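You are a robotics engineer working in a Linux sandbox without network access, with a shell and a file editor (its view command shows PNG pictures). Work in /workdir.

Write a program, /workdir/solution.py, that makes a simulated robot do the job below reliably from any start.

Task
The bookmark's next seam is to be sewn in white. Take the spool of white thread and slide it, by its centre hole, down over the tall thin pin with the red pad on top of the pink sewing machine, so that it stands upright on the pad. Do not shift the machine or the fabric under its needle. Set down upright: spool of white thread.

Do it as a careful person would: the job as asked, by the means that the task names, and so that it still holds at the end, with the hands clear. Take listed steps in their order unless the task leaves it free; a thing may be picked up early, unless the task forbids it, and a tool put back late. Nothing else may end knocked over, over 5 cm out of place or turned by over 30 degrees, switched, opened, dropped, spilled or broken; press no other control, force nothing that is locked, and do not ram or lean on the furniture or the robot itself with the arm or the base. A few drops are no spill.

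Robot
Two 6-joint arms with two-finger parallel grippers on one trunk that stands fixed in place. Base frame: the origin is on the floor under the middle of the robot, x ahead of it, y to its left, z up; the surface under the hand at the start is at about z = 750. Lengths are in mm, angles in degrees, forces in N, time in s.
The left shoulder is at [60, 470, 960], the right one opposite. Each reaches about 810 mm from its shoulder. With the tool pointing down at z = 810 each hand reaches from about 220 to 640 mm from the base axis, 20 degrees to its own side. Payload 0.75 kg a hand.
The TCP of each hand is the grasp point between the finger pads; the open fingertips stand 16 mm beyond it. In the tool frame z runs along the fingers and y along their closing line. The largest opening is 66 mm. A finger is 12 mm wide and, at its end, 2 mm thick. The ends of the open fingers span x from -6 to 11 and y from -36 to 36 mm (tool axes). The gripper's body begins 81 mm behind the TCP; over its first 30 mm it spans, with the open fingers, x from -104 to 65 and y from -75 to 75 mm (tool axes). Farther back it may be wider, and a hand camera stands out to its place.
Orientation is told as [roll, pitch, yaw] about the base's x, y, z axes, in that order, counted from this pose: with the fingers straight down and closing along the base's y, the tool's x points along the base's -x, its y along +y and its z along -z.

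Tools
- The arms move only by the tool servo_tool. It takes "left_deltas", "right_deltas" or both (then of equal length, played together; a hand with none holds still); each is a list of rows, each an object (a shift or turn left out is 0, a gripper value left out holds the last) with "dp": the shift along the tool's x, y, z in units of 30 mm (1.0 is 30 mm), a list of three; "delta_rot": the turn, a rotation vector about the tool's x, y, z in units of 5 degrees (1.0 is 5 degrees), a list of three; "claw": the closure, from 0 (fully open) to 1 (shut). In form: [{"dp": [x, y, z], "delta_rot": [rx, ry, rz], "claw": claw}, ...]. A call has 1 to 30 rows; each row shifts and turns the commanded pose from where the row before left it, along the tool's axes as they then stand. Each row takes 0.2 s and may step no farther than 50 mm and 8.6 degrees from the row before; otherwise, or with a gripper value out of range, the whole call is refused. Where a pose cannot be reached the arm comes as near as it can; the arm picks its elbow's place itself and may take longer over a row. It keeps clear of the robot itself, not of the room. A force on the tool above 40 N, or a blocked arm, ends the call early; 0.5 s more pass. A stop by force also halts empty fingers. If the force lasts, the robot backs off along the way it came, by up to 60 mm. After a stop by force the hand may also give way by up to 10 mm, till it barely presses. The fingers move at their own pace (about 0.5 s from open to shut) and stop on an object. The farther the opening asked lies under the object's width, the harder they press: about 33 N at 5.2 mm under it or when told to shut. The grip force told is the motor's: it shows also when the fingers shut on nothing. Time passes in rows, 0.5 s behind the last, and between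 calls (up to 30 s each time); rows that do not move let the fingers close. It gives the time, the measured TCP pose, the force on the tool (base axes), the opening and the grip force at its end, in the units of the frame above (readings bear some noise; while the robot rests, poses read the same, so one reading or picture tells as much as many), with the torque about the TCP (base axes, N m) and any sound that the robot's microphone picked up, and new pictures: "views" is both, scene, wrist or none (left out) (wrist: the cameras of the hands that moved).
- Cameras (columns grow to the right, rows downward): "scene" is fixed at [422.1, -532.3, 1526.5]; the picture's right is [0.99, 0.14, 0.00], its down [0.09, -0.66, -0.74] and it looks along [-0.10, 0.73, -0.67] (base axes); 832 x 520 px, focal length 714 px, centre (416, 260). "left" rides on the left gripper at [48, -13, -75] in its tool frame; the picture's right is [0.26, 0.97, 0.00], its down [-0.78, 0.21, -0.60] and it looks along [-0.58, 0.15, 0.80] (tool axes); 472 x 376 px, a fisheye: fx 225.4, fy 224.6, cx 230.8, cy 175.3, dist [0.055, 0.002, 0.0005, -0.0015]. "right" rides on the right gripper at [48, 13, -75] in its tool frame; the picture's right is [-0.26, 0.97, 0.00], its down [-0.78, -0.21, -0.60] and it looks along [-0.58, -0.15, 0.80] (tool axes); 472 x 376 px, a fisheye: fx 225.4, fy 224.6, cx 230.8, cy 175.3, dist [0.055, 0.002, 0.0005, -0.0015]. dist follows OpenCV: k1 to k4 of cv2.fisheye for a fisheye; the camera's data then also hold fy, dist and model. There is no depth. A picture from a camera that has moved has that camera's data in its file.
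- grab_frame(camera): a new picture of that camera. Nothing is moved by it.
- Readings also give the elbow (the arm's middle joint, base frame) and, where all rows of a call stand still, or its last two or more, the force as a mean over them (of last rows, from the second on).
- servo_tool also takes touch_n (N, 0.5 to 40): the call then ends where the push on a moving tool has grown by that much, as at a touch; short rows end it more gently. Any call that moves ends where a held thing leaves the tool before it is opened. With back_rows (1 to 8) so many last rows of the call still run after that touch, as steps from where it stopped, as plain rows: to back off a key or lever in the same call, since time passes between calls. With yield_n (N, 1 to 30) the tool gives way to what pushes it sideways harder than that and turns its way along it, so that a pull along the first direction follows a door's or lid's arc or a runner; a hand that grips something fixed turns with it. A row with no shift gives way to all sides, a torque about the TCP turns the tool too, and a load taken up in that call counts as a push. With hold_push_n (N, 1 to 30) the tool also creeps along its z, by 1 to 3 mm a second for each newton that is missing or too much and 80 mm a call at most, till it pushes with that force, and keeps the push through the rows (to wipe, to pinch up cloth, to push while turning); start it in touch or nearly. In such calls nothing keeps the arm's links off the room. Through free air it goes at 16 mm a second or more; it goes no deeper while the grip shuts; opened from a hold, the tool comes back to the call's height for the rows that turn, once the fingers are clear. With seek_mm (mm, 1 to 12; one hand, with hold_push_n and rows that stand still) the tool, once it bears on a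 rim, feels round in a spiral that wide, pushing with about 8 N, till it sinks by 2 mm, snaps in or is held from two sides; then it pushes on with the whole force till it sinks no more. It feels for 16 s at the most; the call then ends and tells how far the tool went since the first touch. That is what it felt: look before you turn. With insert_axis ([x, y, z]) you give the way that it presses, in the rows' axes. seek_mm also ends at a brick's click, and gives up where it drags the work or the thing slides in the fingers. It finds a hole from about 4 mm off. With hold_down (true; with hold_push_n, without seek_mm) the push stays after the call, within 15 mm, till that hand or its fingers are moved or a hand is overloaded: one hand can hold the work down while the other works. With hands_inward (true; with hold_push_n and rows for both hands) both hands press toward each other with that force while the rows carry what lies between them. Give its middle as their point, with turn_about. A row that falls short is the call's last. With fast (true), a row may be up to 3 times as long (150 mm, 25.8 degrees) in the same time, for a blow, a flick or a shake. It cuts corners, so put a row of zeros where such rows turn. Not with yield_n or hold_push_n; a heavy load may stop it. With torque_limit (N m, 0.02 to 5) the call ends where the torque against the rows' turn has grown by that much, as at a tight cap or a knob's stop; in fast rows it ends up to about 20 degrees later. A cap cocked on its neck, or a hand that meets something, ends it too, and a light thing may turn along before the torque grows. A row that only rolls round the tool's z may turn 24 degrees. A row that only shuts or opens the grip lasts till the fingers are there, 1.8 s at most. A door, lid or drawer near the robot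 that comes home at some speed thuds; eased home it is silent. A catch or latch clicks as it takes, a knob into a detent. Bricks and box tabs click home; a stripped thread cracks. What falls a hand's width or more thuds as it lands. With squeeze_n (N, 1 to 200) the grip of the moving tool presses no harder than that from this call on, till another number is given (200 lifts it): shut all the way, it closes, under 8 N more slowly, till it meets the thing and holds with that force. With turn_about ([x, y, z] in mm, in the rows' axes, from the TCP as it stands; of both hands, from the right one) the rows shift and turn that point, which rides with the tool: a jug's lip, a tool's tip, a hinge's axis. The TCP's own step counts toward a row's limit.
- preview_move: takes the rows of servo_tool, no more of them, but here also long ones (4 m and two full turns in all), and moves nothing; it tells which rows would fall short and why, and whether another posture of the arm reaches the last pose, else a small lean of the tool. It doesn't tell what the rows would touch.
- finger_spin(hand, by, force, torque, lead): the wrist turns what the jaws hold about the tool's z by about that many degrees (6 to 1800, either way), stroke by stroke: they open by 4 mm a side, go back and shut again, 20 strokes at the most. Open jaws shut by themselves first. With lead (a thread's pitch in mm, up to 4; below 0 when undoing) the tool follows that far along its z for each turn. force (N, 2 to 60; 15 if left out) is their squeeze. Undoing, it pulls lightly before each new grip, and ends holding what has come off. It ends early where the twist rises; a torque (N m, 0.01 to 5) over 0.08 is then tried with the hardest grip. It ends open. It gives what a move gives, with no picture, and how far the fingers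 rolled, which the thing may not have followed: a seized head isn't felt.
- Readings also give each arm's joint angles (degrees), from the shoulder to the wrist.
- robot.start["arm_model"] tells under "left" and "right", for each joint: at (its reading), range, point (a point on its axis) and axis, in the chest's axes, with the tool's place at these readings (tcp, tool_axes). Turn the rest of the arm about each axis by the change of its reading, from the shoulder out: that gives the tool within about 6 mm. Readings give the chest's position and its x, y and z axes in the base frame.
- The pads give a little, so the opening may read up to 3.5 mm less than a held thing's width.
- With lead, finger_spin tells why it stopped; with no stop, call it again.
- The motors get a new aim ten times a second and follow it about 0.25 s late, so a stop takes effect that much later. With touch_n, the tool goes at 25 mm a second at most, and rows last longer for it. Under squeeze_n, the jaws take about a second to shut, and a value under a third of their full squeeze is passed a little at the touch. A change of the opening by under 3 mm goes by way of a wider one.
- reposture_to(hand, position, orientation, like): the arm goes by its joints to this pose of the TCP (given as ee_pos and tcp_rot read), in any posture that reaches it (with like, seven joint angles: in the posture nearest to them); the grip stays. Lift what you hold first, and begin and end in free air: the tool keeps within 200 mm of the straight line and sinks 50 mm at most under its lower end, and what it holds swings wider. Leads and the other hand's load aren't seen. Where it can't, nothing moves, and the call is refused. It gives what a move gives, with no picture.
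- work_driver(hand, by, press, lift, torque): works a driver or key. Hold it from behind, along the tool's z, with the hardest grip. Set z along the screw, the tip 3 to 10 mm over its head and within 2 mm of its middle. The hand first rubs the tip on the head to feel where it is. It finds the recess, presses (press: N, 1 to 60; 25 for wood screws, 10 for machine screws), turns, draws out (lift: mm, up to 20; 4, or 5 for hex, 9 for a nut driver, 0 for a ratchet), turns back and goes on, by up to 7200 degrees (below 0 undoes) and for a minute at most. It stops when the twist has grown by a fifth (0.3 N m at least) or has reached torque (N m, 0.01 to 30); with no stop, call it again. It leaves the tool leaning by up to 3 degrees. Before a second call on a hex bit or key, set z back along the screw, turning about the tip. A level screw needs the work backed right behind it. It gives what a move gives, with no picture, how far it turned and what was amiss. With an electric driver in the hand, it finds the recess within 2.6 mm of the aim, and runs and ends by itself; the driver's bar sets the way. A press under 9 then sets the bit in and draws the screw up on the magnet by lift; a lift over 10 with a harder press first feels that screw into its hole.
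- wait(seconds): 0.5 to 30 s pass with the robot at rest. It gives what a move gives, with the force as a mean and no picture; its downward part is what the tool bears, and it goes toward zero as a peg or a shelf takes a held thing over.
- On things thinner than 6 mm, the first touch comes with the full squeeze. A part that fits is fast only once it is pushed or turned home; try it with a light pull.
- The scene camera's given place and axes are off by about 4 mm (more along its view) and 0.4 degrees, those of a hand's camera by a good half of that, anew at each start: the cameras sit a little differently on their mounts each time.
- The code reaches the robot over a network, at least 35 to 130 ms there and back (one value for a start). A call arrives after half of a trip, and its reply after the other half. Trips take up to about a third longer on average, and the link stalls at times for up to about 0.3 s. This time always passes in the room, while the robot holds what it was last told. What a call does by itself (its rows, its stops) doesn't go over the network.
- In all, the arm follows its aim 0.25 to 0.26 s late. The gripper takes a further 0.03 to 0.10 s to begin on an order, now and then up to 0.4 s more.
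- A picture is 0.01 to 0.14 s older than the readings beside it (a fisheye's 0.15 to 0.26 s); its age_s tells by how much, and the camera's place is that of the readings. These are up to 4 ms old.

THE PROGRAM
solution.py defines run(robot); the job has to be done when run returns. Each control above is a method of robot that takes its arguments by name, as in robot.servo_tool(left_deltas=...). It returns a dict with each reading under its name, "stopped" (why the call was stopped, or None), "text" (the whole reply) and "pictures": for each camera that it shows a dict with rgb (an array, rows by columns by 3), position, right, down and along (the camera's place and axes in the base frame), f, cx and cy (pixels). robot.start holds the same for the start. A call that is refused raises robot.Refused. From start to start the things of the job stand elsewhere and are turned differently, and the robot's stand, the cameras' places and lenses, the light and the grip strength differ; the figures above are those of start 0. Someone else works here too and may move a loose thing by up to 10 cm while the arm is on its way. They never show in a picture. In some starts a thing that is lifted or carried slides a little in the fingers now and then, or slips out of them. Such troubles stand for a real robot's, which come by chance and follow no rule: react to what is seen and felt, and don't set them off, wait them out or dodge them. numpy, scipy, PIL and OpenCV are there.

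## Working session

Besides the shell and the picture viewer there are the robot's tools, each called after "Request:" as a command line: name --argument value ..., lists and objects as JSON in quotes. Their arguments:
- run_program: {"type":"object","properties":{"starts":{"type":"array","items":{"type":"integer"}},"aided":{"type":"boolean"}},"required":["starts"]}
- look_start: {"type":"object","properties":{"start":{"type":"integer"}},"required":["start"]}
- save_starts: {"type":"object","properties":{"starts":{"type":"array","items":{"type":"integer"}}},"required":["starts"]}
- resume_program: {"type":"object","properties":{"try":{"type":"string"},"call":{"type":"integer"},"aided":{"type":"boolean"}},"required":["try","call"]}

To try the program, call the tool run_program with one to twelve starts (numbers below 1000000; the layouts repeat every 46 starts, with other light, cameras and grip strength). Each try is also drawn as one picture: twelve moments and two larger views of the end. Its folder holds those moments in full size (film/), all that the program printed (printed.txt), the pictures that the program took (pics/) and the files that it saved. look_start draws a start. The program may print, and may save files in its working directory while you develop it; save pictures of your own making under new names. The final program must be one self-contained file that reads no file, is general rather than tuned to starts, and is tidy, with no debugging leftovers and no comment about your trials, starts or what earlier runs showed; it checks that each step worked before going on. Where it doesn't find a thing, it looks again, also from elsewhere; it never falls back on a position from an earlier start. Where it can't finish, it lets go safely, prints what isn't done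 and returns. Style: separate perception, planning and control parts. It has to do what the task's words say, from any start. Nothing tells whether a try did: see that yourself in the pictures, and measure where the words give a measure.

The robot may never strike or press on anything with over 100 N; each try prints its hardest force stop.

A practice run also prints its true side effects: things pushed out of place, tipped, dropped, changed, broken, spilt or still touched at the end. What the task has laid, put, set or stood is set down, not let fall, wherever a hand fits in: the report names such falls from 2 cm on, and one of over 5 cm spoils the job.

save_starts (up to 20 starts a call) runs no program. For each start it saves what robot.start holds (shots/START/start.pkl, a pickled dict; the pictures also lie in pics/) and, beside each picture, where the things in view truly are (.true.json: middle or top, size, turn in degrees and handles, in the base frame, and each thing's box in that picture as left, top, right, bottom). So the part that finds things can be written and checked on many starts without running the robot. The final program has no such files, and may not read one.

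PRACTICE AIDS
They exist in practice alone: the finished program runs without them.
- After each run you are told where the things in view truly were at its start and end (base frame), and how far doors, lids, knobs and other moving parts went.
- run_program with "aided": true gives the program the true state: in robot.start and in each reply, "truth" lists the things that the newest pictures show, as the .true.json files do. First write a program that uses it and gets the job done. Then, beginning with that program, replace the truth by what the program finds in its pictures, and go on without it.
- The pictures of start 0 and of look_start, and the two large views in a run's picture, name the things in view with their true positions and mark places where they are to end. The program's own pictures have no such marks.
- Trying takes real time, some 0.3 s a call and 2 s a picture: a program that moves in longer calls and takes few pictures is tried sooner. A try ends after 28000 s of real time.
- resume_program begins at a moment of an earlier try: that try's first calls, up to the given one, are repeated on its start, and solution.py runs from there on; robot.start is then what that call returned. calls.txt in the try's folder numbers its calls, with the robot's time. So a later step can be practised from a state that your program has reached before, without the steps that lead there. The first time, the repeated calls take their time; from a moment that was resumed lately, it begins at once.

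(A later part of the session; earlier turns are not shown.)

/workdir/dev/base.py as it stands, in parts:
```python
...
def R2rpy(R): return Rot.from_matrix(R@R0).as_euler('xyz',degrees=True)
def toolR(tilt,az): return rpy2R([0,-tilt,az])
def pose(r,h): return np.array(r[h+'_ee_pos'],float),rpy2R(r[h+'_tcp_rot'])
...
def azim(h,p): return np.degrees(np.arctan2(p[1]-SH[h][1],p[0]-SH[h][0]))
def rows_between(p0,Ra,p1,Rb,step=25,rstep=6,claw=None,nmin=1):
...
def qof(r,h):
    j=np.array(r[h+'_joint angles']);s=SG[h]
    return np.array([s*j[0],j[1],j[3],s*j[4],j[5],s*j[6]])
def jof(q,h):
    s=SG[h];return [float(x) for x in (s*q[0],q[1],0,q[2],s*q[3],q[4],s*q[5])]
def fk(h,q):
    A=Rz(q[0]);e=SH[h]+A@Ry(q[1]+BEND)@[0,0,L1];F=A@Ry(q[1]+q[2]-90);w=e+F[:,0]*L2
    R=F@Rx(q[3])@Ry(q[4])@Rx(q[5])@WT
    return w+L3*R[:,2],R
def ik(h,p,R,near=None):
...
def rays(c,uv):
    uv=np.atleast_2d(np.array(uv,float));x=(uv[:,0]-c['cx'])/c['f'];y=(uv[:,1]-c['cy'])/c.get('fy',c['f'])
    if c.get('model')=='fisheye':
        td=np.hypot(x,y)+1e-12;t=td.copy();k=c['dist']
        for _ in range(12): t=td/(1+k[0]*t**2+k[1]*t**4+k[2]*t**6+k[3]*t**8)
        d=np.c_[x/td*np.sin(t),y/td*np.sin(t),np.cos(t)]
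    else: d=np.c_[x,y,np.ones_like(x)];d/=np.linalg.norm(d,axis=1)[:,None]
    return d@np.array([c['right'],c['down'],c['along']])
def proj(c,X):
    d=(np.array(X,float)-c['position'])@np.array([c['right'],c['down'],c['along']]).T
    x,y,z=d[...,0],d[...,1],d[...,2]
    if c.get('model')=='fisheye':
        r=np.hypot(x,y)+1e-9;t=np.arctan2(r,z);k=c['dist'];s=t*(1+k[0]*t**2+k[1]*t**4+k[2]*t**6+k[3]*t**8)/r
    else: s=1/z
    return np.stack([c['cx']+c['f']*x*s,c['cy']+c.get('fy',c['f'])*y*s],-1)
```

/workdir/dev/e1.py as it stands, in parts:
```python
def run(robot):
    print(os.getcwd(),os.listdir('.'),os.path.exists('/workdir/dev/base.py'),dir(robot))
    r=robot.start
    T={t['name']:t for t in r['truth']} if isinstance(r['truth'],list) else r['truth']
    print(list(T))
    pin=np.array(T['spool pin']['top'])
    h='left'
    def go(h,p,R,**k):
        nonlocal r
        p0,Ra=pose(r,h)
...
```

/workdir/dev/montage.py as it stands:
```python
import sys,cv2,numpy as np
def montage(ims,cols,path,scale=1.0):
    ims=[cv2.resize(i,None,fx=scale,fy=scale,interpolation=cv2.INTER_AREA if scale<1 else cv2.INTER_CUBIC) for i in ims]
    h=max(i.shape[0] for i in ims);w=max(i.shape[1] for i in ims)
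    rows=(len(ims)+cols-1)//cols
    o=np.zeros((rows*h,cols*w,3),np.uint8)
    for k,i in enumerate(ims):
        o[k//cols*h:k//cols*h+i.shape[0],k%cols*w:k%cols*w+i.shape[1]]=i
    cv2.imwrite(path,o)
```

View /workdir/view/a.png

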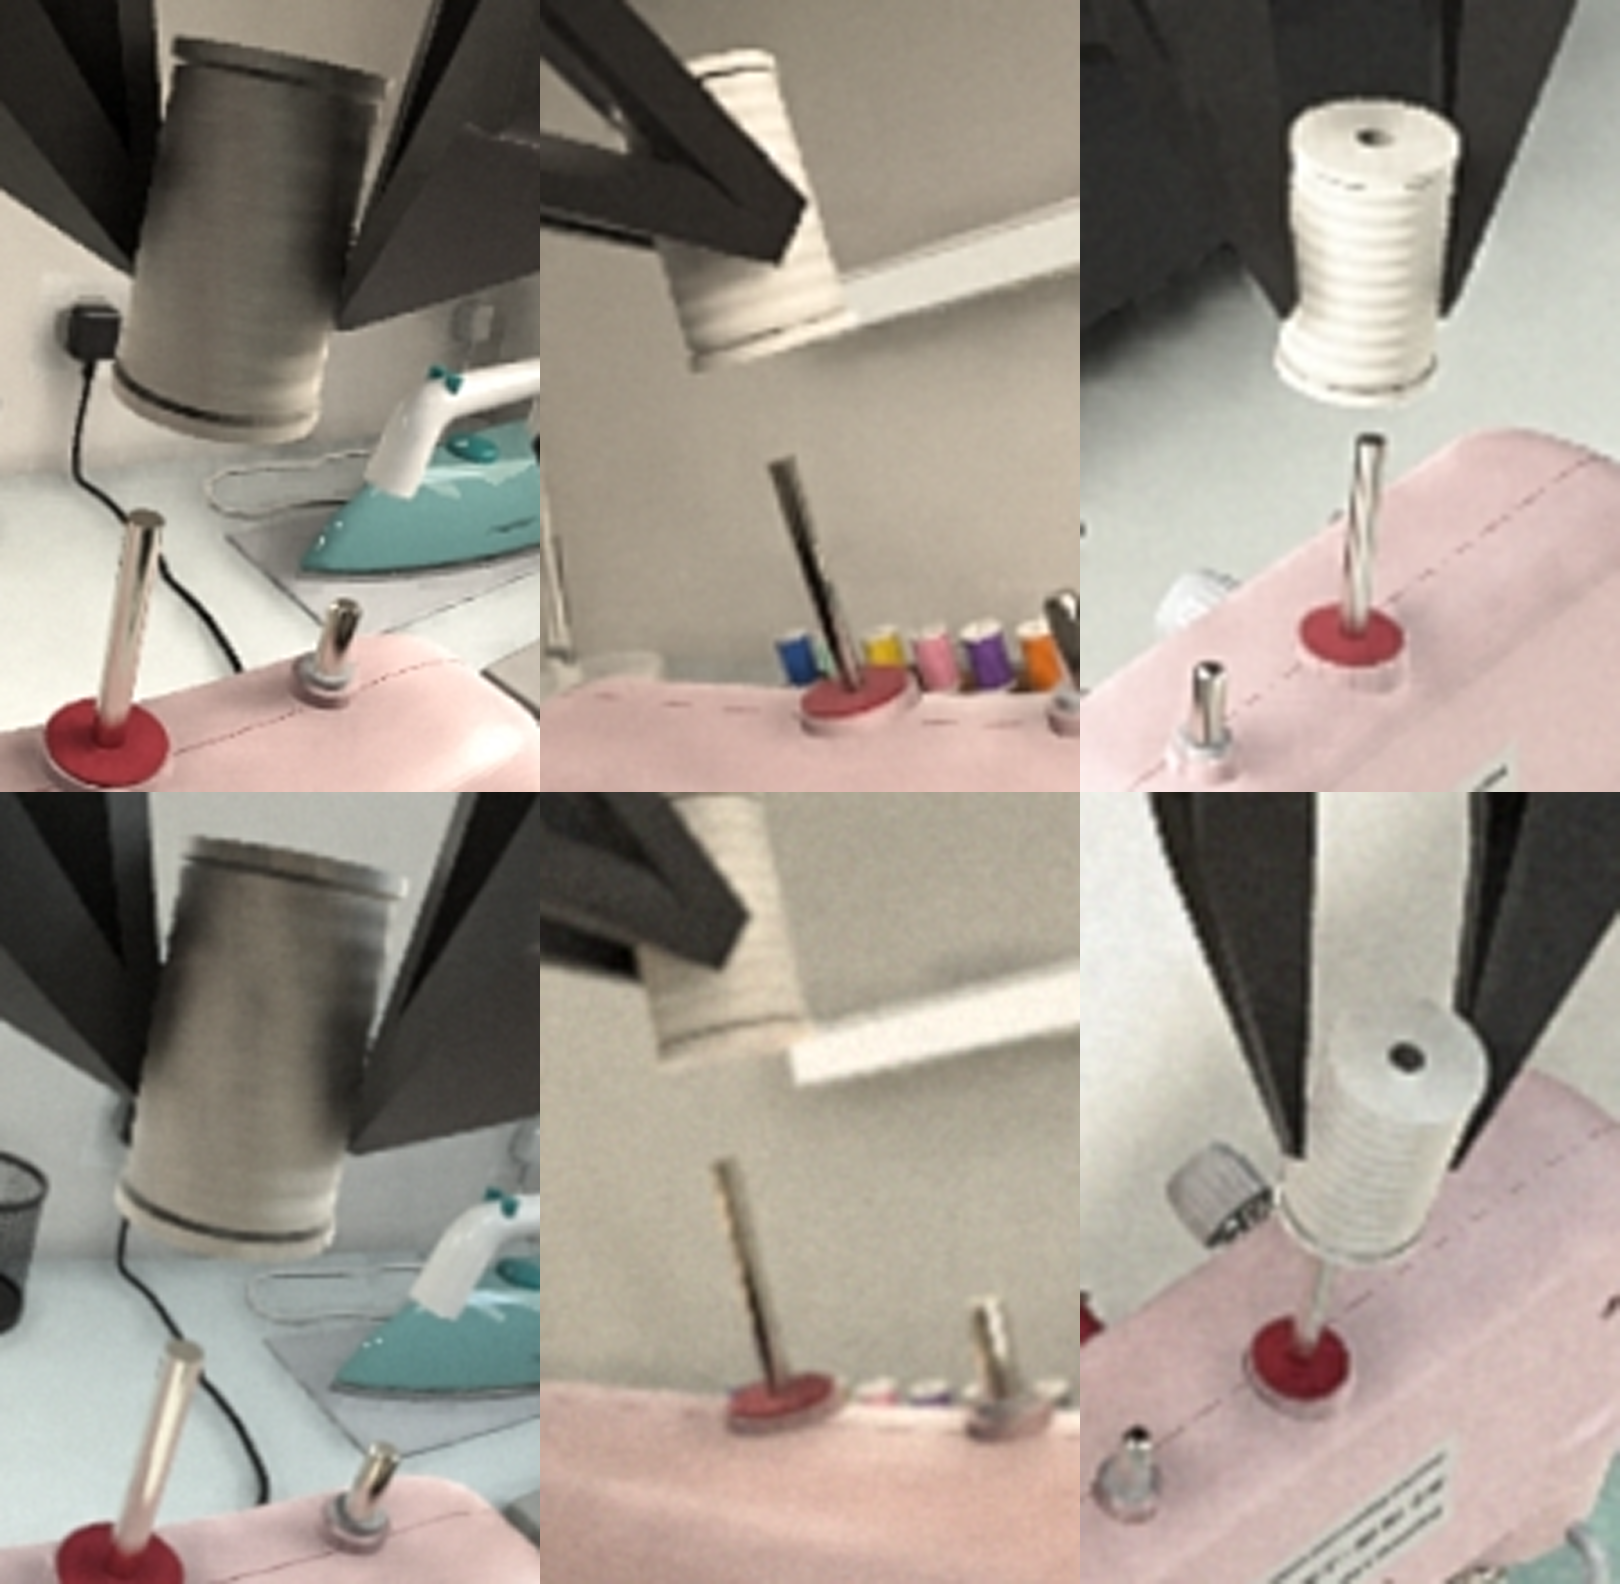

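```bash
cd /workdir; python3 - <<'E'
import pickle,numpy as np,sys
sys.path.insert(0,'dev')
from base import *
F=[]
for s in range(60):
    d=pickle.load(open(f'shots/{s}/start.pkl','rb'))
    row=[]
    for h in ('left','right'):
        c=d['pictures'][h];p,R=pose(d,h)
        row+= [c['f'],c['cx'],c['cy'],*(R.T@(c['position']-p)),*(R.T@c['along']),*c['rgb'].shape[:2]]
        q=qof(d,h);row+=[np.linalg.norm(fk(h,q)[0]-p)]
    F.append(row)
F=np.array(F);np.set_printoptions(suppress=True,precision=2,linewidth=200)
print(F.min(0));print(F.max(0))
# platform corners from scene pictures
d=pickle.load(open('shots/36/start.pkl','rb'));c=d['pictures']['scene']
def hit(c,uv,z):
    r=rays(c,uv)[0];return c['position']+r*(z-c['position'][2])/r[2]
for z in (820,833): print(z,[hit(c,uv,z).round() for uv in [(706,221),(93,321),(617,106)]])
top=hit(c,(706,221),833)
for z in range(780,815,5): print(z,proj(c,[top[0],top[1],z]))
import cv2
cv2.imwrite('view/a.png',cv2.resize(c['rgb'][:,:,::-1],None,fx=1.6,fy=1.6,interpolation=cv2.INTER_CUBIC))
E
```

```text
[225.4  230.8  175.3   46.8  -13.42 -75.5   -0.58   0.15   0.8  376.   472.     0.07 225.4  230.8  175.3   47.03  12.   -75.39  -0.58  -0.16   0.8  376.   472.     0.25]
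[225.4  230.8  175.3   48.63 -11.71 -74.68  -0.57   0.15   0.8  376.   472.     1.   225.4  230.8  175.3   48.4   13.26 -74.48  -0.57  -0.15   0.81 376.   472.     0.98]
820 [array([173., 601., 820.]), array([ 155., -610.,  820.]), array([-241.,  594.,  820.])]
833 [array([183., 590., 833.]), array([ 166., -604.,  833.]), array([-225.,  583.,  833.])]
780 [696.96 238.55]
785 [697.79 236.94]
790 [698.63 235.32]
795 [699.47 233.69]
800 [700.31 232.05]
805 [701.16 230.4 ]
810 [702.01 228.74]
```

```bash
cd /workdir; mkdir -p src; cat > src/0_head.py <<'E'
"""Slide the spool of white thread down over the sewing machine's spool pin.

Lengths are in mm, angles in degrees, all in the robot's base frame.
"""
from dataclasses import dataclass, field

import cv2
import numpy as np
from scipy.spatial.transform import Rotation

UP = np.array([0.0, 0.0, 1.0])
TABLE_Z = 750.0

# Sizes of the things.
SPOOL_HEIGHT, FLANGE_RADIUS, THREAD_RADIUS, HOLE_RADIUS = 42.0, 13.0, 12.3, 3.0
FLANGE_THICKNESS, GROOVE_HEIGHT = 2.0, 2.3
PIN_LENGTH, PIN_RADIUS, PAD_RADIUS, PAD_ABOVE_TABLE = 39.0, 2.25, 9.0, 219.0


def unit(v):
    return v / np.linalg.norm(v, axis=-1, keepdims=True)


def turn(axis, degrees):
    """Rotation matrix about the axis 'x', 'y' or 'z'."""
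    c, s = np.cos(np.radians(degrees)), np.sin(np.radians(degrees))
    i, j = {"x": (1, 2), "y": (2, 0), "z": (0, 1)}[axis]
    m = np.eye(3)
    m[i, i], m[i, j], m[j, i], m[j, j] = c, -s, s, c
    return m


def swing(a, b):
    """The least rotation that takes the unit vector a to b."""
    axis = np.cross(a, b)
    size = np.linalg.norm(axis)
    return Rotation.from_rotvec(axis / max(size, 1e-12) * np.arctan2(size, a @ b)).as_matrix()


def heading(degrees):
    return np.array([np.cos(np.radians(degrees)), np.sin(np.radians(degrees)), 0.0])


def bearing(v):
    return float(np.degrees(np.arctan2(v[1], v[0])))


def wrap(degrees):
    return (degrees + 180.0) % 360.0 - 180.0


E
cat > src/1_fit.py <<'E'
# ----------------------------------------------------------------------------
# Perception: cameras, and the fit of a round thing's outline to a picture
# ----------------------------------------------------------------------------

class View:
    """One picture with its camera's geometry."""

    def __init__(self, picture):
        self.rgb = np.asarray(picture["rgb"], np.float32)
        self.eye = np.array(picture["position"], float)
        u, _, vt = np.linalg.svd(np.array([picture[k] for k in ("right", "down", "along")], float))
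        self.axes = u @ vt
        self.focal = np.array([picture["f"], picture.get("fy", picture["f"])], float)
        self.centre = np.array([picture["cx"], picture["cy"]], float)
        self.dist = np.array(picture["dist"], float) if picture.get("model") == "fisheye" else None
        mix = np.array([[0.3, 0.55, 0.15], [0.7, -0.7, 0.0], [-0.35, -0.35, 0.7]], np.float32)
        self.planes = self.rgb @ mix.T          # brightness, red-green, blue-yellow
        self._blurred = {}

    def _stretch(self, angle):
        return np.polyval(np.r_[self.dist[::-1], 1.0], angle * angle)

    def project(self, points):
        local = (np.asarray(points, float) - self.eye) @ self.axes.T
        if self.dist is None:
            scale = 1.0 / np.maximum(local[..., 2], 1e-6)
        else:
            radius = np.hypot(local[..., 0], local[..., 1]) + 1e-9
            angle = np.arctan2(radius, local[..., 2])
            scale = angle * self._stretch(np.minimum(angle, 1.6)) / radius
        return self.centre + self.focal * local[..., :2] * scale[..., None]

    def rays(self, pixels):
        xy = (np.asarray(pixels, float) - self.centre) / self.focal
        if self.dist is None:
            return unit(np.concatenate([xy, np.ones_like(xy[..., :1])], -1)) @ self.axes
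        angle = radius = np.linalg.norm(xy, axis=-1, keepdims=True) + 1e-9
        for _ in range(10):
            angle = radius / self._stretch(angle)
        return np.concatenate([xy / radius * np.sin(angle), np.cos(angle)], -1) @ self.axes

    def at_height(self, pixels, z):
        """Where the pixels' rays meet the level z (far away if they don't)."""
        rays = self.rays(pixels)
        return self.eye + rays * ((z - self.eye[2]) / np.minimum(rays[..., 2:], -1e-3))

    def pixels_per_mm(self, point):
        return self.focal[0] / np.linalg.norm(point - self.eye)

    def shows(self, pixels, margin=2.0):
        size = np.array(self.rgb.shape[1::-1])
        return np.all((pixels >= margin) & (pixels <= size - 1 - margin), axis=-1)

    def sample(self, pixels, blur=0.6):
        """Brightness and colour at the pixels, as (..., 3)."""
        if blur not in self._blurred:
            self._blurred[blur] = cv2.GaussianBlur(self.planes, (0, 0), blur)
        grid = np.asarray(pixels, np.float32).reshape(len(pixels), -1, 2)
        values = cv2.remap(self._blurred[blur], grid, None, cv2.INTER_LINEAR,
                           borderMode=cv2.BORDER_REPLICATE)
        return values.reshape(pixels.shape[:-1] + (3,))


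@dataclass
class Rod:
    """Pose of a round thing: the middle of its foot and its axis.

    A change of it is 5 numbers: a shift and the axis's lean (radians) two ways.
    """
    foot: np.ndarray
    axis: np.ndarray = field(default_factory=UP.copy)
    cov: np.ndarray = None
    quality: float = 0.0

    def at(self, height):
        return self.foot + height * self.axis

    def across(self):
        return swing(UP, self.axis)[:, :2]

    def changed(self, delta):
        return Rod(self.foot + delta[:3], unit(self.axis + self.across() @ delta[3:]))

    def change_to(self, other):
        return np.r_[other.foot - self.foot, other.axis @ self.across()]

    def tilt(self):
        return float(np.degrees(np.arccos(np.clip(self.axis[2], -1, 1))))


def spread(shift, lean, along=None, extra=0.0):
    """Covariance of a Rod, with an extra doubt along one direction."""
    cov = np.diag(np.r_[np.broadcast_to(shift, 3), np.radians([lean, lean])] ** 2)
    if along is not None:
        cov[:3, :3] += extra ** 2 * np.outer(unit(along), unit(along))
    return cov


EDGE, DARK_INSIDE, RED_INSIDE, DARK_LINE = range(4)


class Outline:
    """Short pieces of the contours that a round thing shows to an eye."""
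    POINTS = 5

    def __init__(self, rod, eye):
        self.rod = rod
        self.eye_height = (eye - rod.foot) @ rod.axis
        toward = eye - rod.at(self.eye_height)
        self.eye_distance = np.linalg.norm(toward)
        self.front = unit(toward)
        self.side = np.cross(rod.axis, self.front)
        self.pieces = []

    def _limb_angle(self, radius):
        return np.arccos(min(radius / self.eye_distance, 1.0))

    def _add(self, heights, radius, angles, kind, weight):
        heights, angles = np.broadcast_arrays(heights, angles)
        outward = np.outer(np.cos(angles), self.front) + np.outer(np.sin(angles), self.side)
        points = self.rod.foot + np.outer(heights, self.rod.axis) + radius * outward
        for chunk, out in zip(points.reshape(-1, self.POINTS, 3), outward.reshape(-1, self.POINTS, 3)):
            self.pieces.append((chunk, out, kind, weight))

    def _steps(self, first, last, count):
        n = count * self.POINTS
        return first + (last - first) * (np.arange(n) + 0.5) / n

    def limbs(self, low, high, radius, count, weight=1.0):
        for sign in (-1, 1):
            self._add(self._steps(low, high, count), radius, sign * self._limb_angle(radius), EDGE, weight)

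    def near_arc(self, height, radius, count, kind=EDGE, weight=1.0):
        limit = self._limb_angle(radius) * 0.9
        self._add(height, radius, self._steps(-limit, limit, count), kind, weight)

    def far_arc(self, height, radius, count, kind=EDGE, weight=1.0):
        limit = (np.pi - self._limb_angle(radius)) * 0.9
        self._add(height, radius, np.pi + self._steps(-limit, limit, count), kind, weight)

    def ring(self, height, radius, count, kind, weight=1.0):
        self._add(height, radius, self._steps(-np.pi, np.pi, count), kind, weight)

    def slope_to(self, height):
        """Sine of the angle at which the eye looks down on that level."""
        rise = self.eye_height - height
        return rise / np.hypot(rise, self.eye_distance)


def spool_outline(rod, view):
    o = Outline(rod, view.eye)
    scale = view.pixels_per_mm(rod.foot)
    o.limbs(3.5, SPOOL_HEIGHT - 3.5, THREAD_RADIUS, 6)
    for end, inward in ((0.0, 1), (SPOOL_HEIGHT, -1)):
        facing = -inward * o.slope_to(end)
        if facing < 0.02 or facing > 0.12:
            o.near_arc(end, FLANGE_RADIUS, 6, weight=0.7)
        if facing >= 0.02:
            o.far_arc(end, FLANGE_RADIUS, 6, weight=0.7)
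        if facing > 0.2:
            o.ring(end, HOLE_RADIUS, 6, DARK_INSIDE)
        if scale > 1.2 and facing < 0.2:
            o.near_arc(end + inward * GROOVE_HEIGHT, THREAD_RADIUS, 6, DARK_LINE, 0.7)
        if scale > 1.2:
            o.limbs(end + inward * 0.3, end + inward * (FLANGE_THICKNESS - 0.3), FLANGE_RADIUS, 1, 0.5)
    return o


def pin_outline(rod, view):
    o = Outline(rod, view.eye)
    o.limbs(3.0, PIN_LENGTH - 1.0, PIN_RADIUS, 6)
    o.ring(0.0, PAD_RADIUS, 14, RED_INSIDE)
    (o.far_arc if o.slope_to(PIN_LENGTH) > 0 else o.near_arc)(PIN_LENGTH, PIN_RADIUS, 2)
    return o


class Contours:
    """An outline as it lies in a picture, and how it moves there with the pose."""

    def __init__(self, view, outline, hidden=None):
        points, outward, kind, weight = (np.array(x) for x in zip(*outline.pieces))
        pixels = view.project(points)
        keep = view.shows(pixels).all(1)
        if hidden is not None:
            keep &= ~hidden(points).any(1)
        self.full_weight = weight.sum()
        points, outward, self.pixels = points[keep], outward[keep], pixels[keep]
        self.view, self.kind, self.weight = view, kind[keep], weight[keep]
        tangent = unit(np.gradient(self.pixels, axis=1) + 1e-9)
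        normal = tangent[..., ::-1] * [1, -1]
        out = view.project(points + 0.1 * outward) - self.pixels
        self.normal = normal * np.where((normal * out).sum((1, 2)) < 0, -1, 1)[:, None, None]
        rod = outline.rod
        turns = np.cross(rod.axis, rod.across().T)
        moves = [np.broadcast_to(e, points.shape) for e in np.eye(3)]
        moves += [np.cross(t, points - rod.foot) for t in turns]
        self.motion = np.stack([(view.project(points + 0.01 * m) - self.pixels) / 0.01 for m in moves], -1)
        self.slope = np.einsum("spk,spkd->sd", self.normal, self.motion) / Outline.POINTS

    def response(self, inner, middle, outer):
        """How strongly each piece shows, from the colours across it (..., pieces, 3)."""
        step = outer - inner
        line = np.minimum(inner[..., 0], outer[..., 0]) - middle[..., 0]
        choices = [np.linalg.norm(step, axis=-1), step[..., 0],
                   0.5 * (step[..., 0] - step[..., 1]), 2.0 * line]
        return np.maximum(np.choose(self.kind, choices), 0.0)

    def rough_scores(self, deltas, blur):
        pixels = self.pixels[:, ::2] + np.einsum("spkd,md->mspk", self.motion[:, ::2], deltas)
        reach = (0.6 + blur) * self.normal[:, ::2]
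        r = self.response(*(self.view.sample(pixels + k * reach, blur).mean(2) for k in (-1, 0, 1)))
        return (r / (r + 14.0)) @ self.weight

    def peaks(self, reach):
        """Offsets and strengths (offsets, pieces) of the edges found across the pieces."""
        offsets = np.arange(-reach - 1.5, reach + 1.6, 0.5)
        profile = self.view.sample(self.pixels + offsets[:, None, None, None] * self.normal).mean(2)
        r = self.response(profile[:-4], profile[2:-2], profile[4:])
        before, here, after = r[:-2], r[1:-1], r[2:]
        is_peak = (here > before) & (here >= after)
        shift = 0.25 * (after - before) / np.maximum(2 * here - before - after, 1e-6)
        strength = np.where(is_peak, here ** 2 / (here ** 2 + 30.0) * (0.6 + 0.4 * here / (here + 25.0)), 0.0)
        return offsets[3:-3, None] + np.where(is_peak, shift, 0.0), strength


EDGE_NOISE = 0.4        # pixels, of one piece of contour


def refine(view, outline_of, start, prior, hidden):
    """Draw a pose onto the nearest edges; gives the Rod and its score."""
    information = np.linalg.inv(prior.cov)
    rod = start
    for reach, widths in ((4.0, (1.6, 1.2, 0.9)), (2.5, (0.9, 0.7, 0.6)), (2.0, (0.6, 0.55, 0.55))):
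        c = Contours(view, outline_of(rod, view), hidden)
        if len(c.weight) < 6:
            return Rod(prior.foot, prior.axis, prior.cov), -np.inf
        offsets, strength = c.peaks(reach)
        to_prior, delta = rod.change_to(prior), np.zeros(5)
        for width in widths:
            match = strength * np.exp(-0.5 * ((offsets - c.slope @ delta) / width) ** 2)
            share = match / (match.sum(0) + 0.15) * strength * c.weight / EDGE_NOISE ** 2
            total = information + (c.slope.T * share.sum(0)) @ c.slope
            delta = np.linalg.solve(total, information @ to_prior + c.slope.T @ (share * offsets).sum(0))
        rod = rod.changed(delta)
    support = match.max(0) @ c.weight
    rod.cov, rod.quality = np.linalg.inv(total), support / c.weight.sum()
    off = rod.change_to(prior)
    return rod, support - 0.12 * off @ information @ off


def fit(view, outline_of, prior, hidden=None, samples=1500):
    """The pose near the prior at which the outline lies best on the picture's edges."""
    rng = np.random.default_rng(0)
    c = Contours(view, outline_of(prior, view), hidden)
    starts = [np.zeros(5)]
    if samples and len(c.weight) >= 6:
        root = np.linalg.cholesky(prior.cov)
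        stir = (root.T @ c.slope.T @ c.slope @ root) / len(c.weight)
        cloud = 1.2 * rng.standard_normal((samples, 5))
        for blur, jitter in ((1.6, 2.0), (1.6, 1.2), (1.0, 0.8), (1.0, 0.5), (0.6, 0.0)):
            score = c.rough_scores(cloud @ root.T, blur) - 0.08 * (cloud ** 2).sum(1)
            best = []
            for i in np.argsort(-score)[:samples // 4]:
                gap = (cloud[best] - cloud[i]) @ root.T @ c.slope.T
                if len(best) < 20 and np.all(gap.std(1) + np.abs(gap).mean(1) > 1.5):
                    best.append(i)
            cloud = cloud[best]
            if jitter:
                kernel = np.linalg.cholesky(np.linalg.inv(stir / jitter ** 2 * 3 + 4 * np.eye(5)))
                noise = rng.standard_normal((len(cloud), 24, 5)) @ kernel.T
                noise[:, 0] = 0
                cloud = (cloud[:, None] + noise).reshape(-1, 5)
        starts += list(cloud[:6] @ root.T)
    results = [refine(view, outline_of, prior.changed(d), prior, hidden) for d in starts]
    return max(results, key=lambda result: result[1])[0]


E
cat > dev/dbg.py <<'E'
import sys,glob,pickle,time,json
sys.path.insert(0,'/workdir/dev')
from montage import montage
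import numpy as np,cv2
np.set_printoptions(suppress=True,precision=2,linewidth=200)
def load(upto='9'):
    src=''.join(open(f).read() for f in sorted(glob.glob('/workdir/src/*.py')) if f.split('/')[-1][0]<=upto)
    open('/workdir/dev/sol.py','w').write(src)
    import importlib,sol;importlib.reload(sol);return sol
def overlay(S,view,items,size=520,half=None,label=''):
    cs=[S.Contours(view,o(r,view)) for o,r in items]
    P=np.concatenate([c.pixels.reshape(-1,2) for c in cs])
    if len(P)==0: return np.zeros((size,size,3),np.uint8)
    mid=(P.min(0)+P.max(0))/2;half=half or max((P.max(0)-P.min(0)).max()/2+8,20)
    k=size/(2*half);sg=-1 if view.dist is not None else 1
    M=np.array([[sg*k,0,size/2-sg*k*mid[0]],[0,sg*k,size/2-sg*k*mid[1]]])
    im=cv2.warpAffine(view.rgb[:,:,::-1].astype(np.uint8),M,(size,size),flags=cv2.INTER_CUBIC)
    for c in cs:
        for seg,kind in zip(c.pixels,c.kind):
            for p in seg[::2]@M[:,:2].T+M[:,2]:
                cv2.circle(im,(int(p[0]*16),int(p[1]*16)),18,[(0,200,0),(0,200,255),(255,255,0),(255,0,255)][kind],-1,cv2.LINE_AA,4)
    cv2.putText(im,label,(4,16),0,0.5,(0,0,255),1,cv2.LINE_AA)
    return im
E
cat > dev/v2.py <<'E'
from dbg import *
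S=load();import base
ims=[]
for d,P in [('005_start6',[472,60,969.]),('005_start17',[522,60,969.])]:
    L={o['tag']:o for o in pickle.load(open(f'runs/{d}/log.pkl','rb'))}
    o=L['over3'];T={t['name']:t for t in o['truth']}
    for c in ['left','right','scene']:
        v=S.View(o['pics'][c]);t=time.time()
        red=(v.planes[...,1]>0.45*v.planes[...,0]+8).astype(np.uint8);n,lab,st,cen=cv2.connectedComponentsWithStats(red)
        k=min([i for i in range(1,n) if st[i,4]>40],key=lambda i:np.linalg.norm(cen[i]-v.project(P)))
        foot=v.eye+v.rays(cen[k])*np.linalg.norm(P-v.eye)
        pin=S.fit(v,S.pin_outline,S.Rod(foot,cov=S.spread(1.5,4 if c!='scene' else .4,foot-v.eye,8)))
        sp=np.array(T['spool of white thread']['centre'])-[0,0,21]-P
        sp=pin.foot+S.swing(S.UP,pin.axis)@sp
        s=S.fit(v,S.spool_outline,S.Rod(sp,pin.axis,cov=S.spread(2.5,3)))
        Rr=S.swing(pin.axis,S.UP)
        print(d,c,'pin',pin.foot-P,np.degrees(pin.axis[:2]),'q%.2f'%pin.quality,'spool centre',Rr@(s.at(21)-pin.foot)+P,T['spool of white thread']['centre'],np.degrees(Rr@s.axis)[:2],T['spool of white thread']['tilt'],'q%.2f'%s.quality,np.sqrt(np.diag(s.cov))[:3],np.sqrt(np.diag(pin.cov))[:3],'%.1fs'%(time.time()-t))
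        ims.append(overlay(S,v,[(S.pin_outline,pin),(S.spool_outline,s)],size=800)[:,130:670])
montage(ims,3,'view/a.png')
E
python3 dev/v2.py
```

```text
005_start6 left pin [4.68 0.68 1.31] [-2.04  1.61] q0.74 spool centre [ 474.37   51.7  1046.74] [471.0, 54.0, 1046.0] [ 3.25 -2.07] 1 q0.59 [0.21 0.18 0.13] [0.62 0.42 0.68] 0.4s
005_start6 right pin [ 23.73 -57.26 -18.39] [-7.25 -6.51] q0.35 spool centre [ 473.13   48.67 1042.22] [471.0, 54.0, 1046.0] [  7.01 -15.9 ] 1 q0.27 [0.71 0.3  0.3 ] [0.85 0.39 0.44] 0.4s
005_start6 scene pin [ 7.88 -3.16  7.47] [-0.39 -0.09] q0.67 spool centre [ 471.14   53.22 1046.51] [471.0, 54.0, 1046.0] [ 0.06 -1.65] 1 q0.62 [0.94 1.51 1.  ] [2.09 3.47 2.74] 0.4s
005_start17 left pin [-3.1   2.62  1.16] [-1.8  -3.28] q0.66 spool centre [ 528.     58.05 1045.65] [528.0, 57.0, 1045.0] [5.25 1.94] 4 q0.56 [0.22 0.17 0.12] [1.3  0.83 1.37] 0.3s
005_start17 right pin [-31.05  10.09 -61.41] [ 8.82 -5.17] q0.20 spool centre [ 521.32   59.82 1048.72] [528.0, 57.0, 1045.0] [-5.7   3.19] 4 q0.20 [1.02 1.08 0.39] [1.92 2.93 2.78] 0.3s
005_start17 scene pin [-2.16  1.66 -6.47] [0.19 0.15] q0.58 spool centre [ 528.43   58.51 1046.25] [528.0, 57.0, 1045.0] [4.5  0.63] 4 q0.56 [0.78 1.16 1.81] [2.07 2.95 5.18] 0.3s
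```

View /workdir/view/a.png

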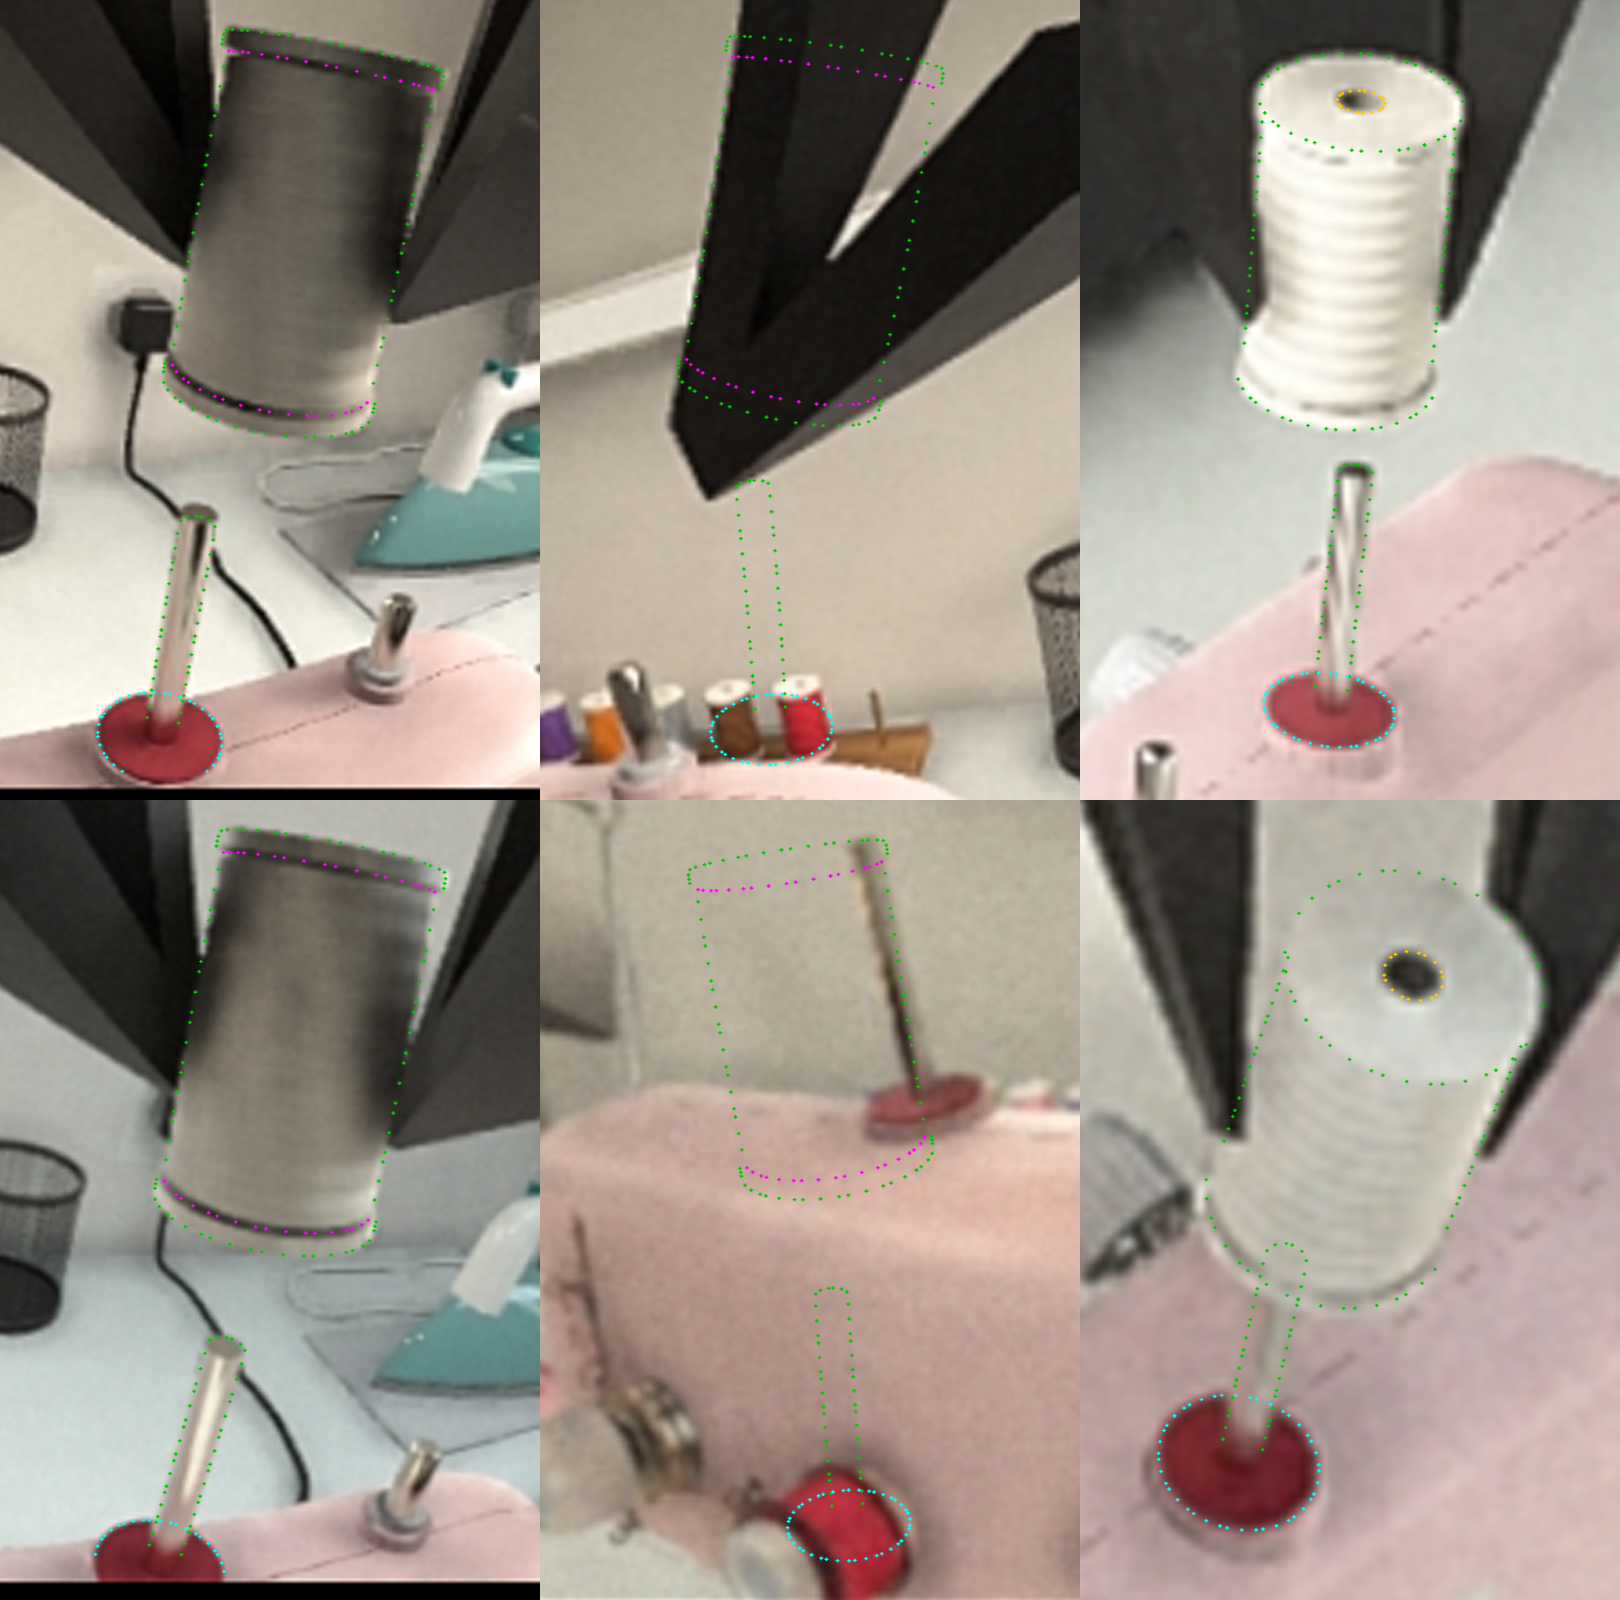

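```bash
cd /workdir; cat > dev/e3.py <<'E'
import sys
def run(robot):
    sys.stdout=open('out.txt','w',buffering=1)
    r=robot.start;log=[]
    T={t['name']:t for t in r['truth']}
    pin=np.array(T['spool pin']['top']);sp=np.array(T['spool of white thread']['centre'])
    Q={}
    def jump(h,p,R):
        nonlocal r
        q=ik(h,np.array(p,float),R);Q[h]=q
        r=robot.reposture_to(hand=h,position=[float(x) for x in p],orientation=R2rpy(R).tolist(),like=jof(q,h))
    def goq(h,q,claw=None,step=15,**k):
        nonlocal r
        p0,Ra=fk(h,Q[h]);Q[h]=q.copy();p,R=fk(h,q)
        r=robot.servo_tool(**{h+'_deltas':rows_between(p0,Ra,p,R,claw=claw,step=step)},**k)
    def go(h,p,R,**k): goq(h,ik(h,np.array(p,float),R,Q[h]),**k)
    def snap(tag,cams):
        o={'tag':tag,'r':{k:v for k,v in r.items() if k!='pictures'},'pics':{},'Q':dict(Q)}
        for c in cams:
            g=robot.grab_frame(camera=c);o['pics'][c]=g['pictures'][c];o['truth']=g.get('truth')
        log.append(o)
        if cams: return [np.array(t['centre']) for t in o['truth'] if t['name']=='spool of white thread'][0]
    dirv=lambda a:np.array([np.cos(np.radians(a)),np.sin(np.radians(a)),0])
    h,o='left','right'
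    az=azim(h,sp);R=toolR(50,az);g=sp+[0,0,6]
    jump(h,g-110*R[:,2]+[0,0,40],R);snap('far',[h,'scene'])
    go(h,g-70*R[:,2],R);sp=snap('near',[h,'scene']);az=azim(h,sp);R=toolR(50,az);g=sp+[0,0,6]
    go(h,g-70*R[:,2],R)
    go(h,g+[0,0,7]+4*dirv(az),R);snap('at',[h])
    go(h,g+[0,0,7]+4*dirv(az),R,claw=1,squeeze_n=15);r=robot.wait(seconds=1)
    go(h,g+[0,0,100]-20*dirv(az),R);snap('lift',[h])
    go(h,g+[0,0,320]-60*dirv(az),R,step=30)
    az=azim(h,pin);R=toolR(50,az)
    a2=azim(o,pin)
    jump(o,pin+[0,0,90]-90*dirv(a2),toolR(52,a2));go(o,pin+[0,0,60]-62*dirv(a2),toolR(52,a2));snap('obs',[o])
    jump(h,pin+[0,0,120],R);go(h,pin+[0,0,90],R);s=snap('over',[h,o,'scene'])
    go(h,fk(h,Q[h])[0]+pin+[0,0,39+21+12]-s,R);snap('over2',[h,o,'scene'])
    for j,st,n in ((0,.04,14),(3,.1,20),(5,.15,14),(4,-.1,18),(2,-.12,18),(1,-.2,18)):
        for sg in (1,-1):
            for i in range(n):
                q=Q[h].copy();q[j]+=sg*st;goq(h,q)
                snap(f'j{j} {sg} {i}',[h] if (i%3==2 and j in(0,3,4)) else [])
    pickle.dump(log,open('log.pkl','wb'))
E
cat dev/base.py dev/e3.py > solution.py
```

```text
(no output)
```

Request:
run_program --starts '[9,13]' --aided true

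```text
start 9: the program ran to its end; ended at 185 s after 262 calls; force stops 2, the hardest at 40 N; side effects: spool white is still touched; spool white does not stay where it was left; picture: runs/006_start9/film.png
truly, at the start (base frame, mm): spool of white thread middle [317.0, -69.0, 771.0], turned 102.0 degrees; spool pin top [522.0, 60.0, 969.0], turned -90.0 degrees; thread tension knob middle [466.0, 100.0, 924.0], turned to 135.0 degrees (shut 0.0, open 270.0); spindle cap middle [467.0, 51.0, 925.0], turned -90.0 degrees; top thread bobbin middle [475.0, 51.0, 924.0], turned -90.0 degrees; sewing light button middle [485.0, 8.0, 930.0], slid to -0.0 (shut 0.0, open 2.0); bobbin winder spindle middle [522.0, 18.0, 974.0], turned to -0.0 degrees (shut 0.0, open 360.0); handwheel middle [516.0, -43.0, 908.0], turned to -0.0 degrees (shut 0.0, open 360.0); start and stop button middle [471.0, 0.0, 854.0], slid to -0.0 (shut 0.0, open 2.0); sewing machine middle [514.0, 79.0, 879.0], turned -90.0 degrees; bobbin cover middle [484.0, 130.0, 802.0], slid to 0.0 (shut 0.0, open 34.0); lint brush middle [441.0, -116.0, 754.0], turned -82.0 degrees; presser foot lever middle [558.0, 127.0, 859.0], turned to -0.0 degrees (shut 0.0, open 75.0); presser foot middle [525.0, 129.0, 820.0], slid to 0.5 (shut 0.0, open 7.0); dotted fabric piece middle [511.0, 164.0, 802.0], its own corners [[467.0, 205.0, 795.0], [467.0, 123.0, 804.0], [555.0, 123.0, 804.0], [554.0, 204.0, 790.0]], 96% lying open; floral fabric piece middle [512.0, 165.0, 800.0], its own corners [[468.0, 204.0, 788.0], [468.0, 124.0, 803.0], [556.0, 124.0, 803.0], [556.0, 205.0, 789.0]], 98% lying open
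truly, at the end (base frame, mm): spool of white thread middle [418.0, -31.0, 1100.0], turned 157.0 degrees; spool pin top [522.0, 60.0, 969.0], turned -90.0 degrees; bobbin winder spindle middle [522.0, 18.0, 974.0], turned to -0.0 degrees (shut 0.0, open 360.0); sewing light button middle [485.0, 8.0, 930.0], slid to -0.0 (shut 0.0, open 2.0); speed switch middle [478.0, -1.0, 905.0], slid to 0.0 (shut 0.0, open 10.0); handwheel middle [516.0, -43.0, 908.0], turned to -0.0 degrees (shut 0.0, open 360.0); top thread bobbin middle [475.0, 51.0, 924.0], turned -90.0 degrees; spindle cap middle [467.0, 51.0, 925.0], turned -90.0 degrees; thread tension knob middle [466.0, 100.0, 924.0], turned to 135.0 degrees (shut 0.0, open 270.0); thread take-up lever middle [488.0, 117.0, 942.0], turned to 0.0 degrees (shut 0.0, open 60.0); start and stop button middle [471.0, 0.0, 854.0], slid to -0.0 (shut 0.0, open 2.0); sewing machine middle [514.0, 79.0, 879.0], turned -90.0 degrees; presser foot lever middle [558.0, 127.0, 859.0], turned to -0.0 degrees (shut 0.0, open 75.0); presser foot middle [525.0, 129.0, 820.0], slid to 0.5 (shut 0.0, open 7.0); bobbin cover middle [484.0, 130.0, 802.0], slid to 0.0 (shut 0.0, open 34.0); lower bobbin middle [498.0, 134.0, 794.0], turned -90.0 degrees
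truly, parts that move: thread tension knob turns from 0 (shut) to 270 (open) degrees: 135 at the start, 135 to 135 on the way, 135 at the end; sewing light button slides from 0 (shut) to 2 (open) mm: -0 at the start, -0 to -0 on the way, -0 at the end; bobbin winder spindle turns from 0 (shut) to 360 (open) degrees: -0 at the start, -0 to -0 on the way, -0 at the end; handwheel turns from 0 (shut) to 360 (open) degrees: -0 at the start, -0 to -0 on the way, -0 at the end; start and stop button slides from 0 (shut) to 2 (open) mm: -0 at the start, -0 to -0 on the way, -0 at the end; bobbin cover slides from 0 (shut) to 34 (open) mm: 0 at the start, 0 to 0 on the way, 0 at the end; presser foot lever turns from 0 (shut) to 75 (open) degrees: -0 at the start, -0 to -0 on the way, -0 at the end; presser foot slides from 0 (shut) to 7 (open) mm: 0.5 at the start, 0.5 to 0.5 on the way, 0.5 at the end

start 13: the program crashed; ended at 16 s after 15 calls; force stops 0; side effects: spool white is still touched; picture: runs/006_start13/film.png
truly, at the start (base frame, mm): spool of white thread middle [383.0, -39.0, 771.0], turned 172.0 degrees; spool pin top [522.0, 110.0, 969.0], turned -90.0 degrees; thread tension knob middle [466.0, 150.0, 924.0], turned to 135.0 degrees (shut 0.0, open 270.0); spindle cap middle [467.0, 101.0, 925.0], turned -90.0 degrees; top thread bobbin middle [475.0, 101.0, 924.0], turned -90.0 degrees; bobbin winder spindle middle [522.0, 68.0, 974.0], turned to -0.0 degrees (shut 0.0, open 360.0); sewing light button middle [485.0, 58.0, 930.0], slid to -0.0 (shut 0.0, open 2.0); start and stop button middle [471.0, 50.0, 854.0], slid to -0.0 (shut 0.0, open 2.0); handwheel middle [516.0, 7.0, 908.0], turned to -0.0 degrees (shut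 0.0, open 360.0); sewing machine middle [514.0, 129.0, 879.0], turned -90.0 degrees; bobbin cover middle [485.0, 180.0, 802.0], slid to 0.0 (shut 0.0, open 34.0); presser foot lever middle [558.0, 177.0, 859.0], turned to -0.0 degrees (shut 0.0, open 75.0); presser foot middle [525.0, 179.0, 820.0], slid to 0.5 (shut 0.0, open 7.0); dotted fabric piece middle [511.0, 214.0, 802.0], its own corners [[467.0, 255.0, 795.0], [467.0, 173.0, 804.0], [555.0, 173.0, 804.0], [555.0, 254.0, 790.0]], 96% lying open; floral fabric piece middle [512.0, 215.0, 800.0], its own corners [[468.0, 254.0, 788.0], [468.0, 174.0, 803.0], [556.0, 174.0, 803.0], [556.0, 254.0, 789.0]], 98% lying open; lint brush middle [441.0, -66.0, 754.0], turned -82.0 degrees
truly, at the end (base frame, mm): spool of white thread middle [357.0, 12.0, 1064.0], turned 167.0 degrees; spool pin top [522.0, 110.0, 969.0], turned -90.0 degrees; bobbin winder spindle middle [522.0, 68.0, 974.0], turned to -0.0 degrees (shut 0.0, open 360.0); spindle cap middle [467.0, 101.0, 925.0], turned -90.0 degrees; top thread bobbin middle [475.0, 101.0, 924.0], turned -90.0 degrees; thread tension knob middle [466.0, 150.0, 924.0], turned to 135.0 degrees (shut 0.0, open 270.0); handwheel middle [516.0, 7.0, 908.0], turned to -0.0 degrees (shut 0.0, open 360.0); start and stop button middle [471.0, 50.0, 854.0], slid to -0.0 (shut 0.0, open 2.0); sewing machine middle [514.0, 129.0, 879.0], turned -90.0 degrees; presser foot lever middle [558.0, 177.0, 859.0], turned to -0.0 degrees (shut 0.0, open 75.0); lint brush middle [441.0, -66.0, 754.0], turned -82.0 degrees; bobbin cover middle [485.0, 180.0, 802.0], slid to 0.0 (shut 0.0, open 34.0); presser foot middle [525.0, 179.0, 820.0], slid to 0.5 (shut 0.0, open 7.0); dotted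 fabric piece middle [511.0, 214.0, 802.0], its own corners [[467.0, 255.0, 795.0], [467.0, 173.0, 804.0], [555.0, 173.0, 804.0], [555.0, 254.0, 790.0]], 96% lying open; floral fabric piece middle [512.0, 215.0, 800.0], its own corners [[468.0, 254.0, 788.0], [468.0, 174.0, 803.0], [556.0, 174.0, 803.0], [556.0, 254.0, 789.0]], 98% lying open; yellow felt strip middle [634.0, 145.0, 751.0], its own corners [[602.0, 260.0, 751.0], [602.0, 30.0, 751.0], [666.0, 30.0, 751.0], [666.0, 260.0, 751.0]], 100% lying open
truly, parts that move: thread tension knob turns from 0 (shut) to 270 (open) degrees: 135 at the start, 135 to 135 on the way, 135 at the end; bobbin winder spindle turns from 0 (shut) to 360 (open) degrees: -0 at the start, -0 to -0 on the way, -0 at the end; sewing light button slides from 0 (shut) to 2 (open) mm: -0 at the start, -0 to -0 on the way, -0 at the end; start and stop button slides from 0 (shut) to 2 (open) mm: -0 at the start, -0 to -0 on the way, -0 at the end; handwheel turns from 0 (shut) to 360 (open) degrees: -0 at the start, -0 to -0 on the way, -0 at the end; bobbin cover slides from 0 (shut) to 34 (open) mm: 0 at the start, 0 to 0 on the way, 0 at the end; presser foot lever turns from 0 (shut) to 75 (open) degrees: -0 at the start, -0 to -0 on the way, -0 at the end; presser foot slides from 0 (shut) to 7 (open) mm: 0.5 at the start, 0.5 to 0.5 on the way, 0.5 at the end
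Traceback (most recent call last):
  File "solution.py", line 96, in run
    jump(o,pin+[0,0,90]-90*dirv(a2),toolR(52,a2));go(o,pin+[0,0,60]-62*dirv(a2),toolR(52,a2));snap('obs',[o])
    ~~~~^^^^^^^^^^^^^^^^^^^^^^^^^^^^^^^^^^^^^^^^^
  File "solution.py", line 72, in jump
    r=robot.reposture_to(hand=h,position=[float(x) for x in p],orientation=R2rpy(R).tolist(),like=jof(q,h))
Refused: it found no way there; nothing moved
```

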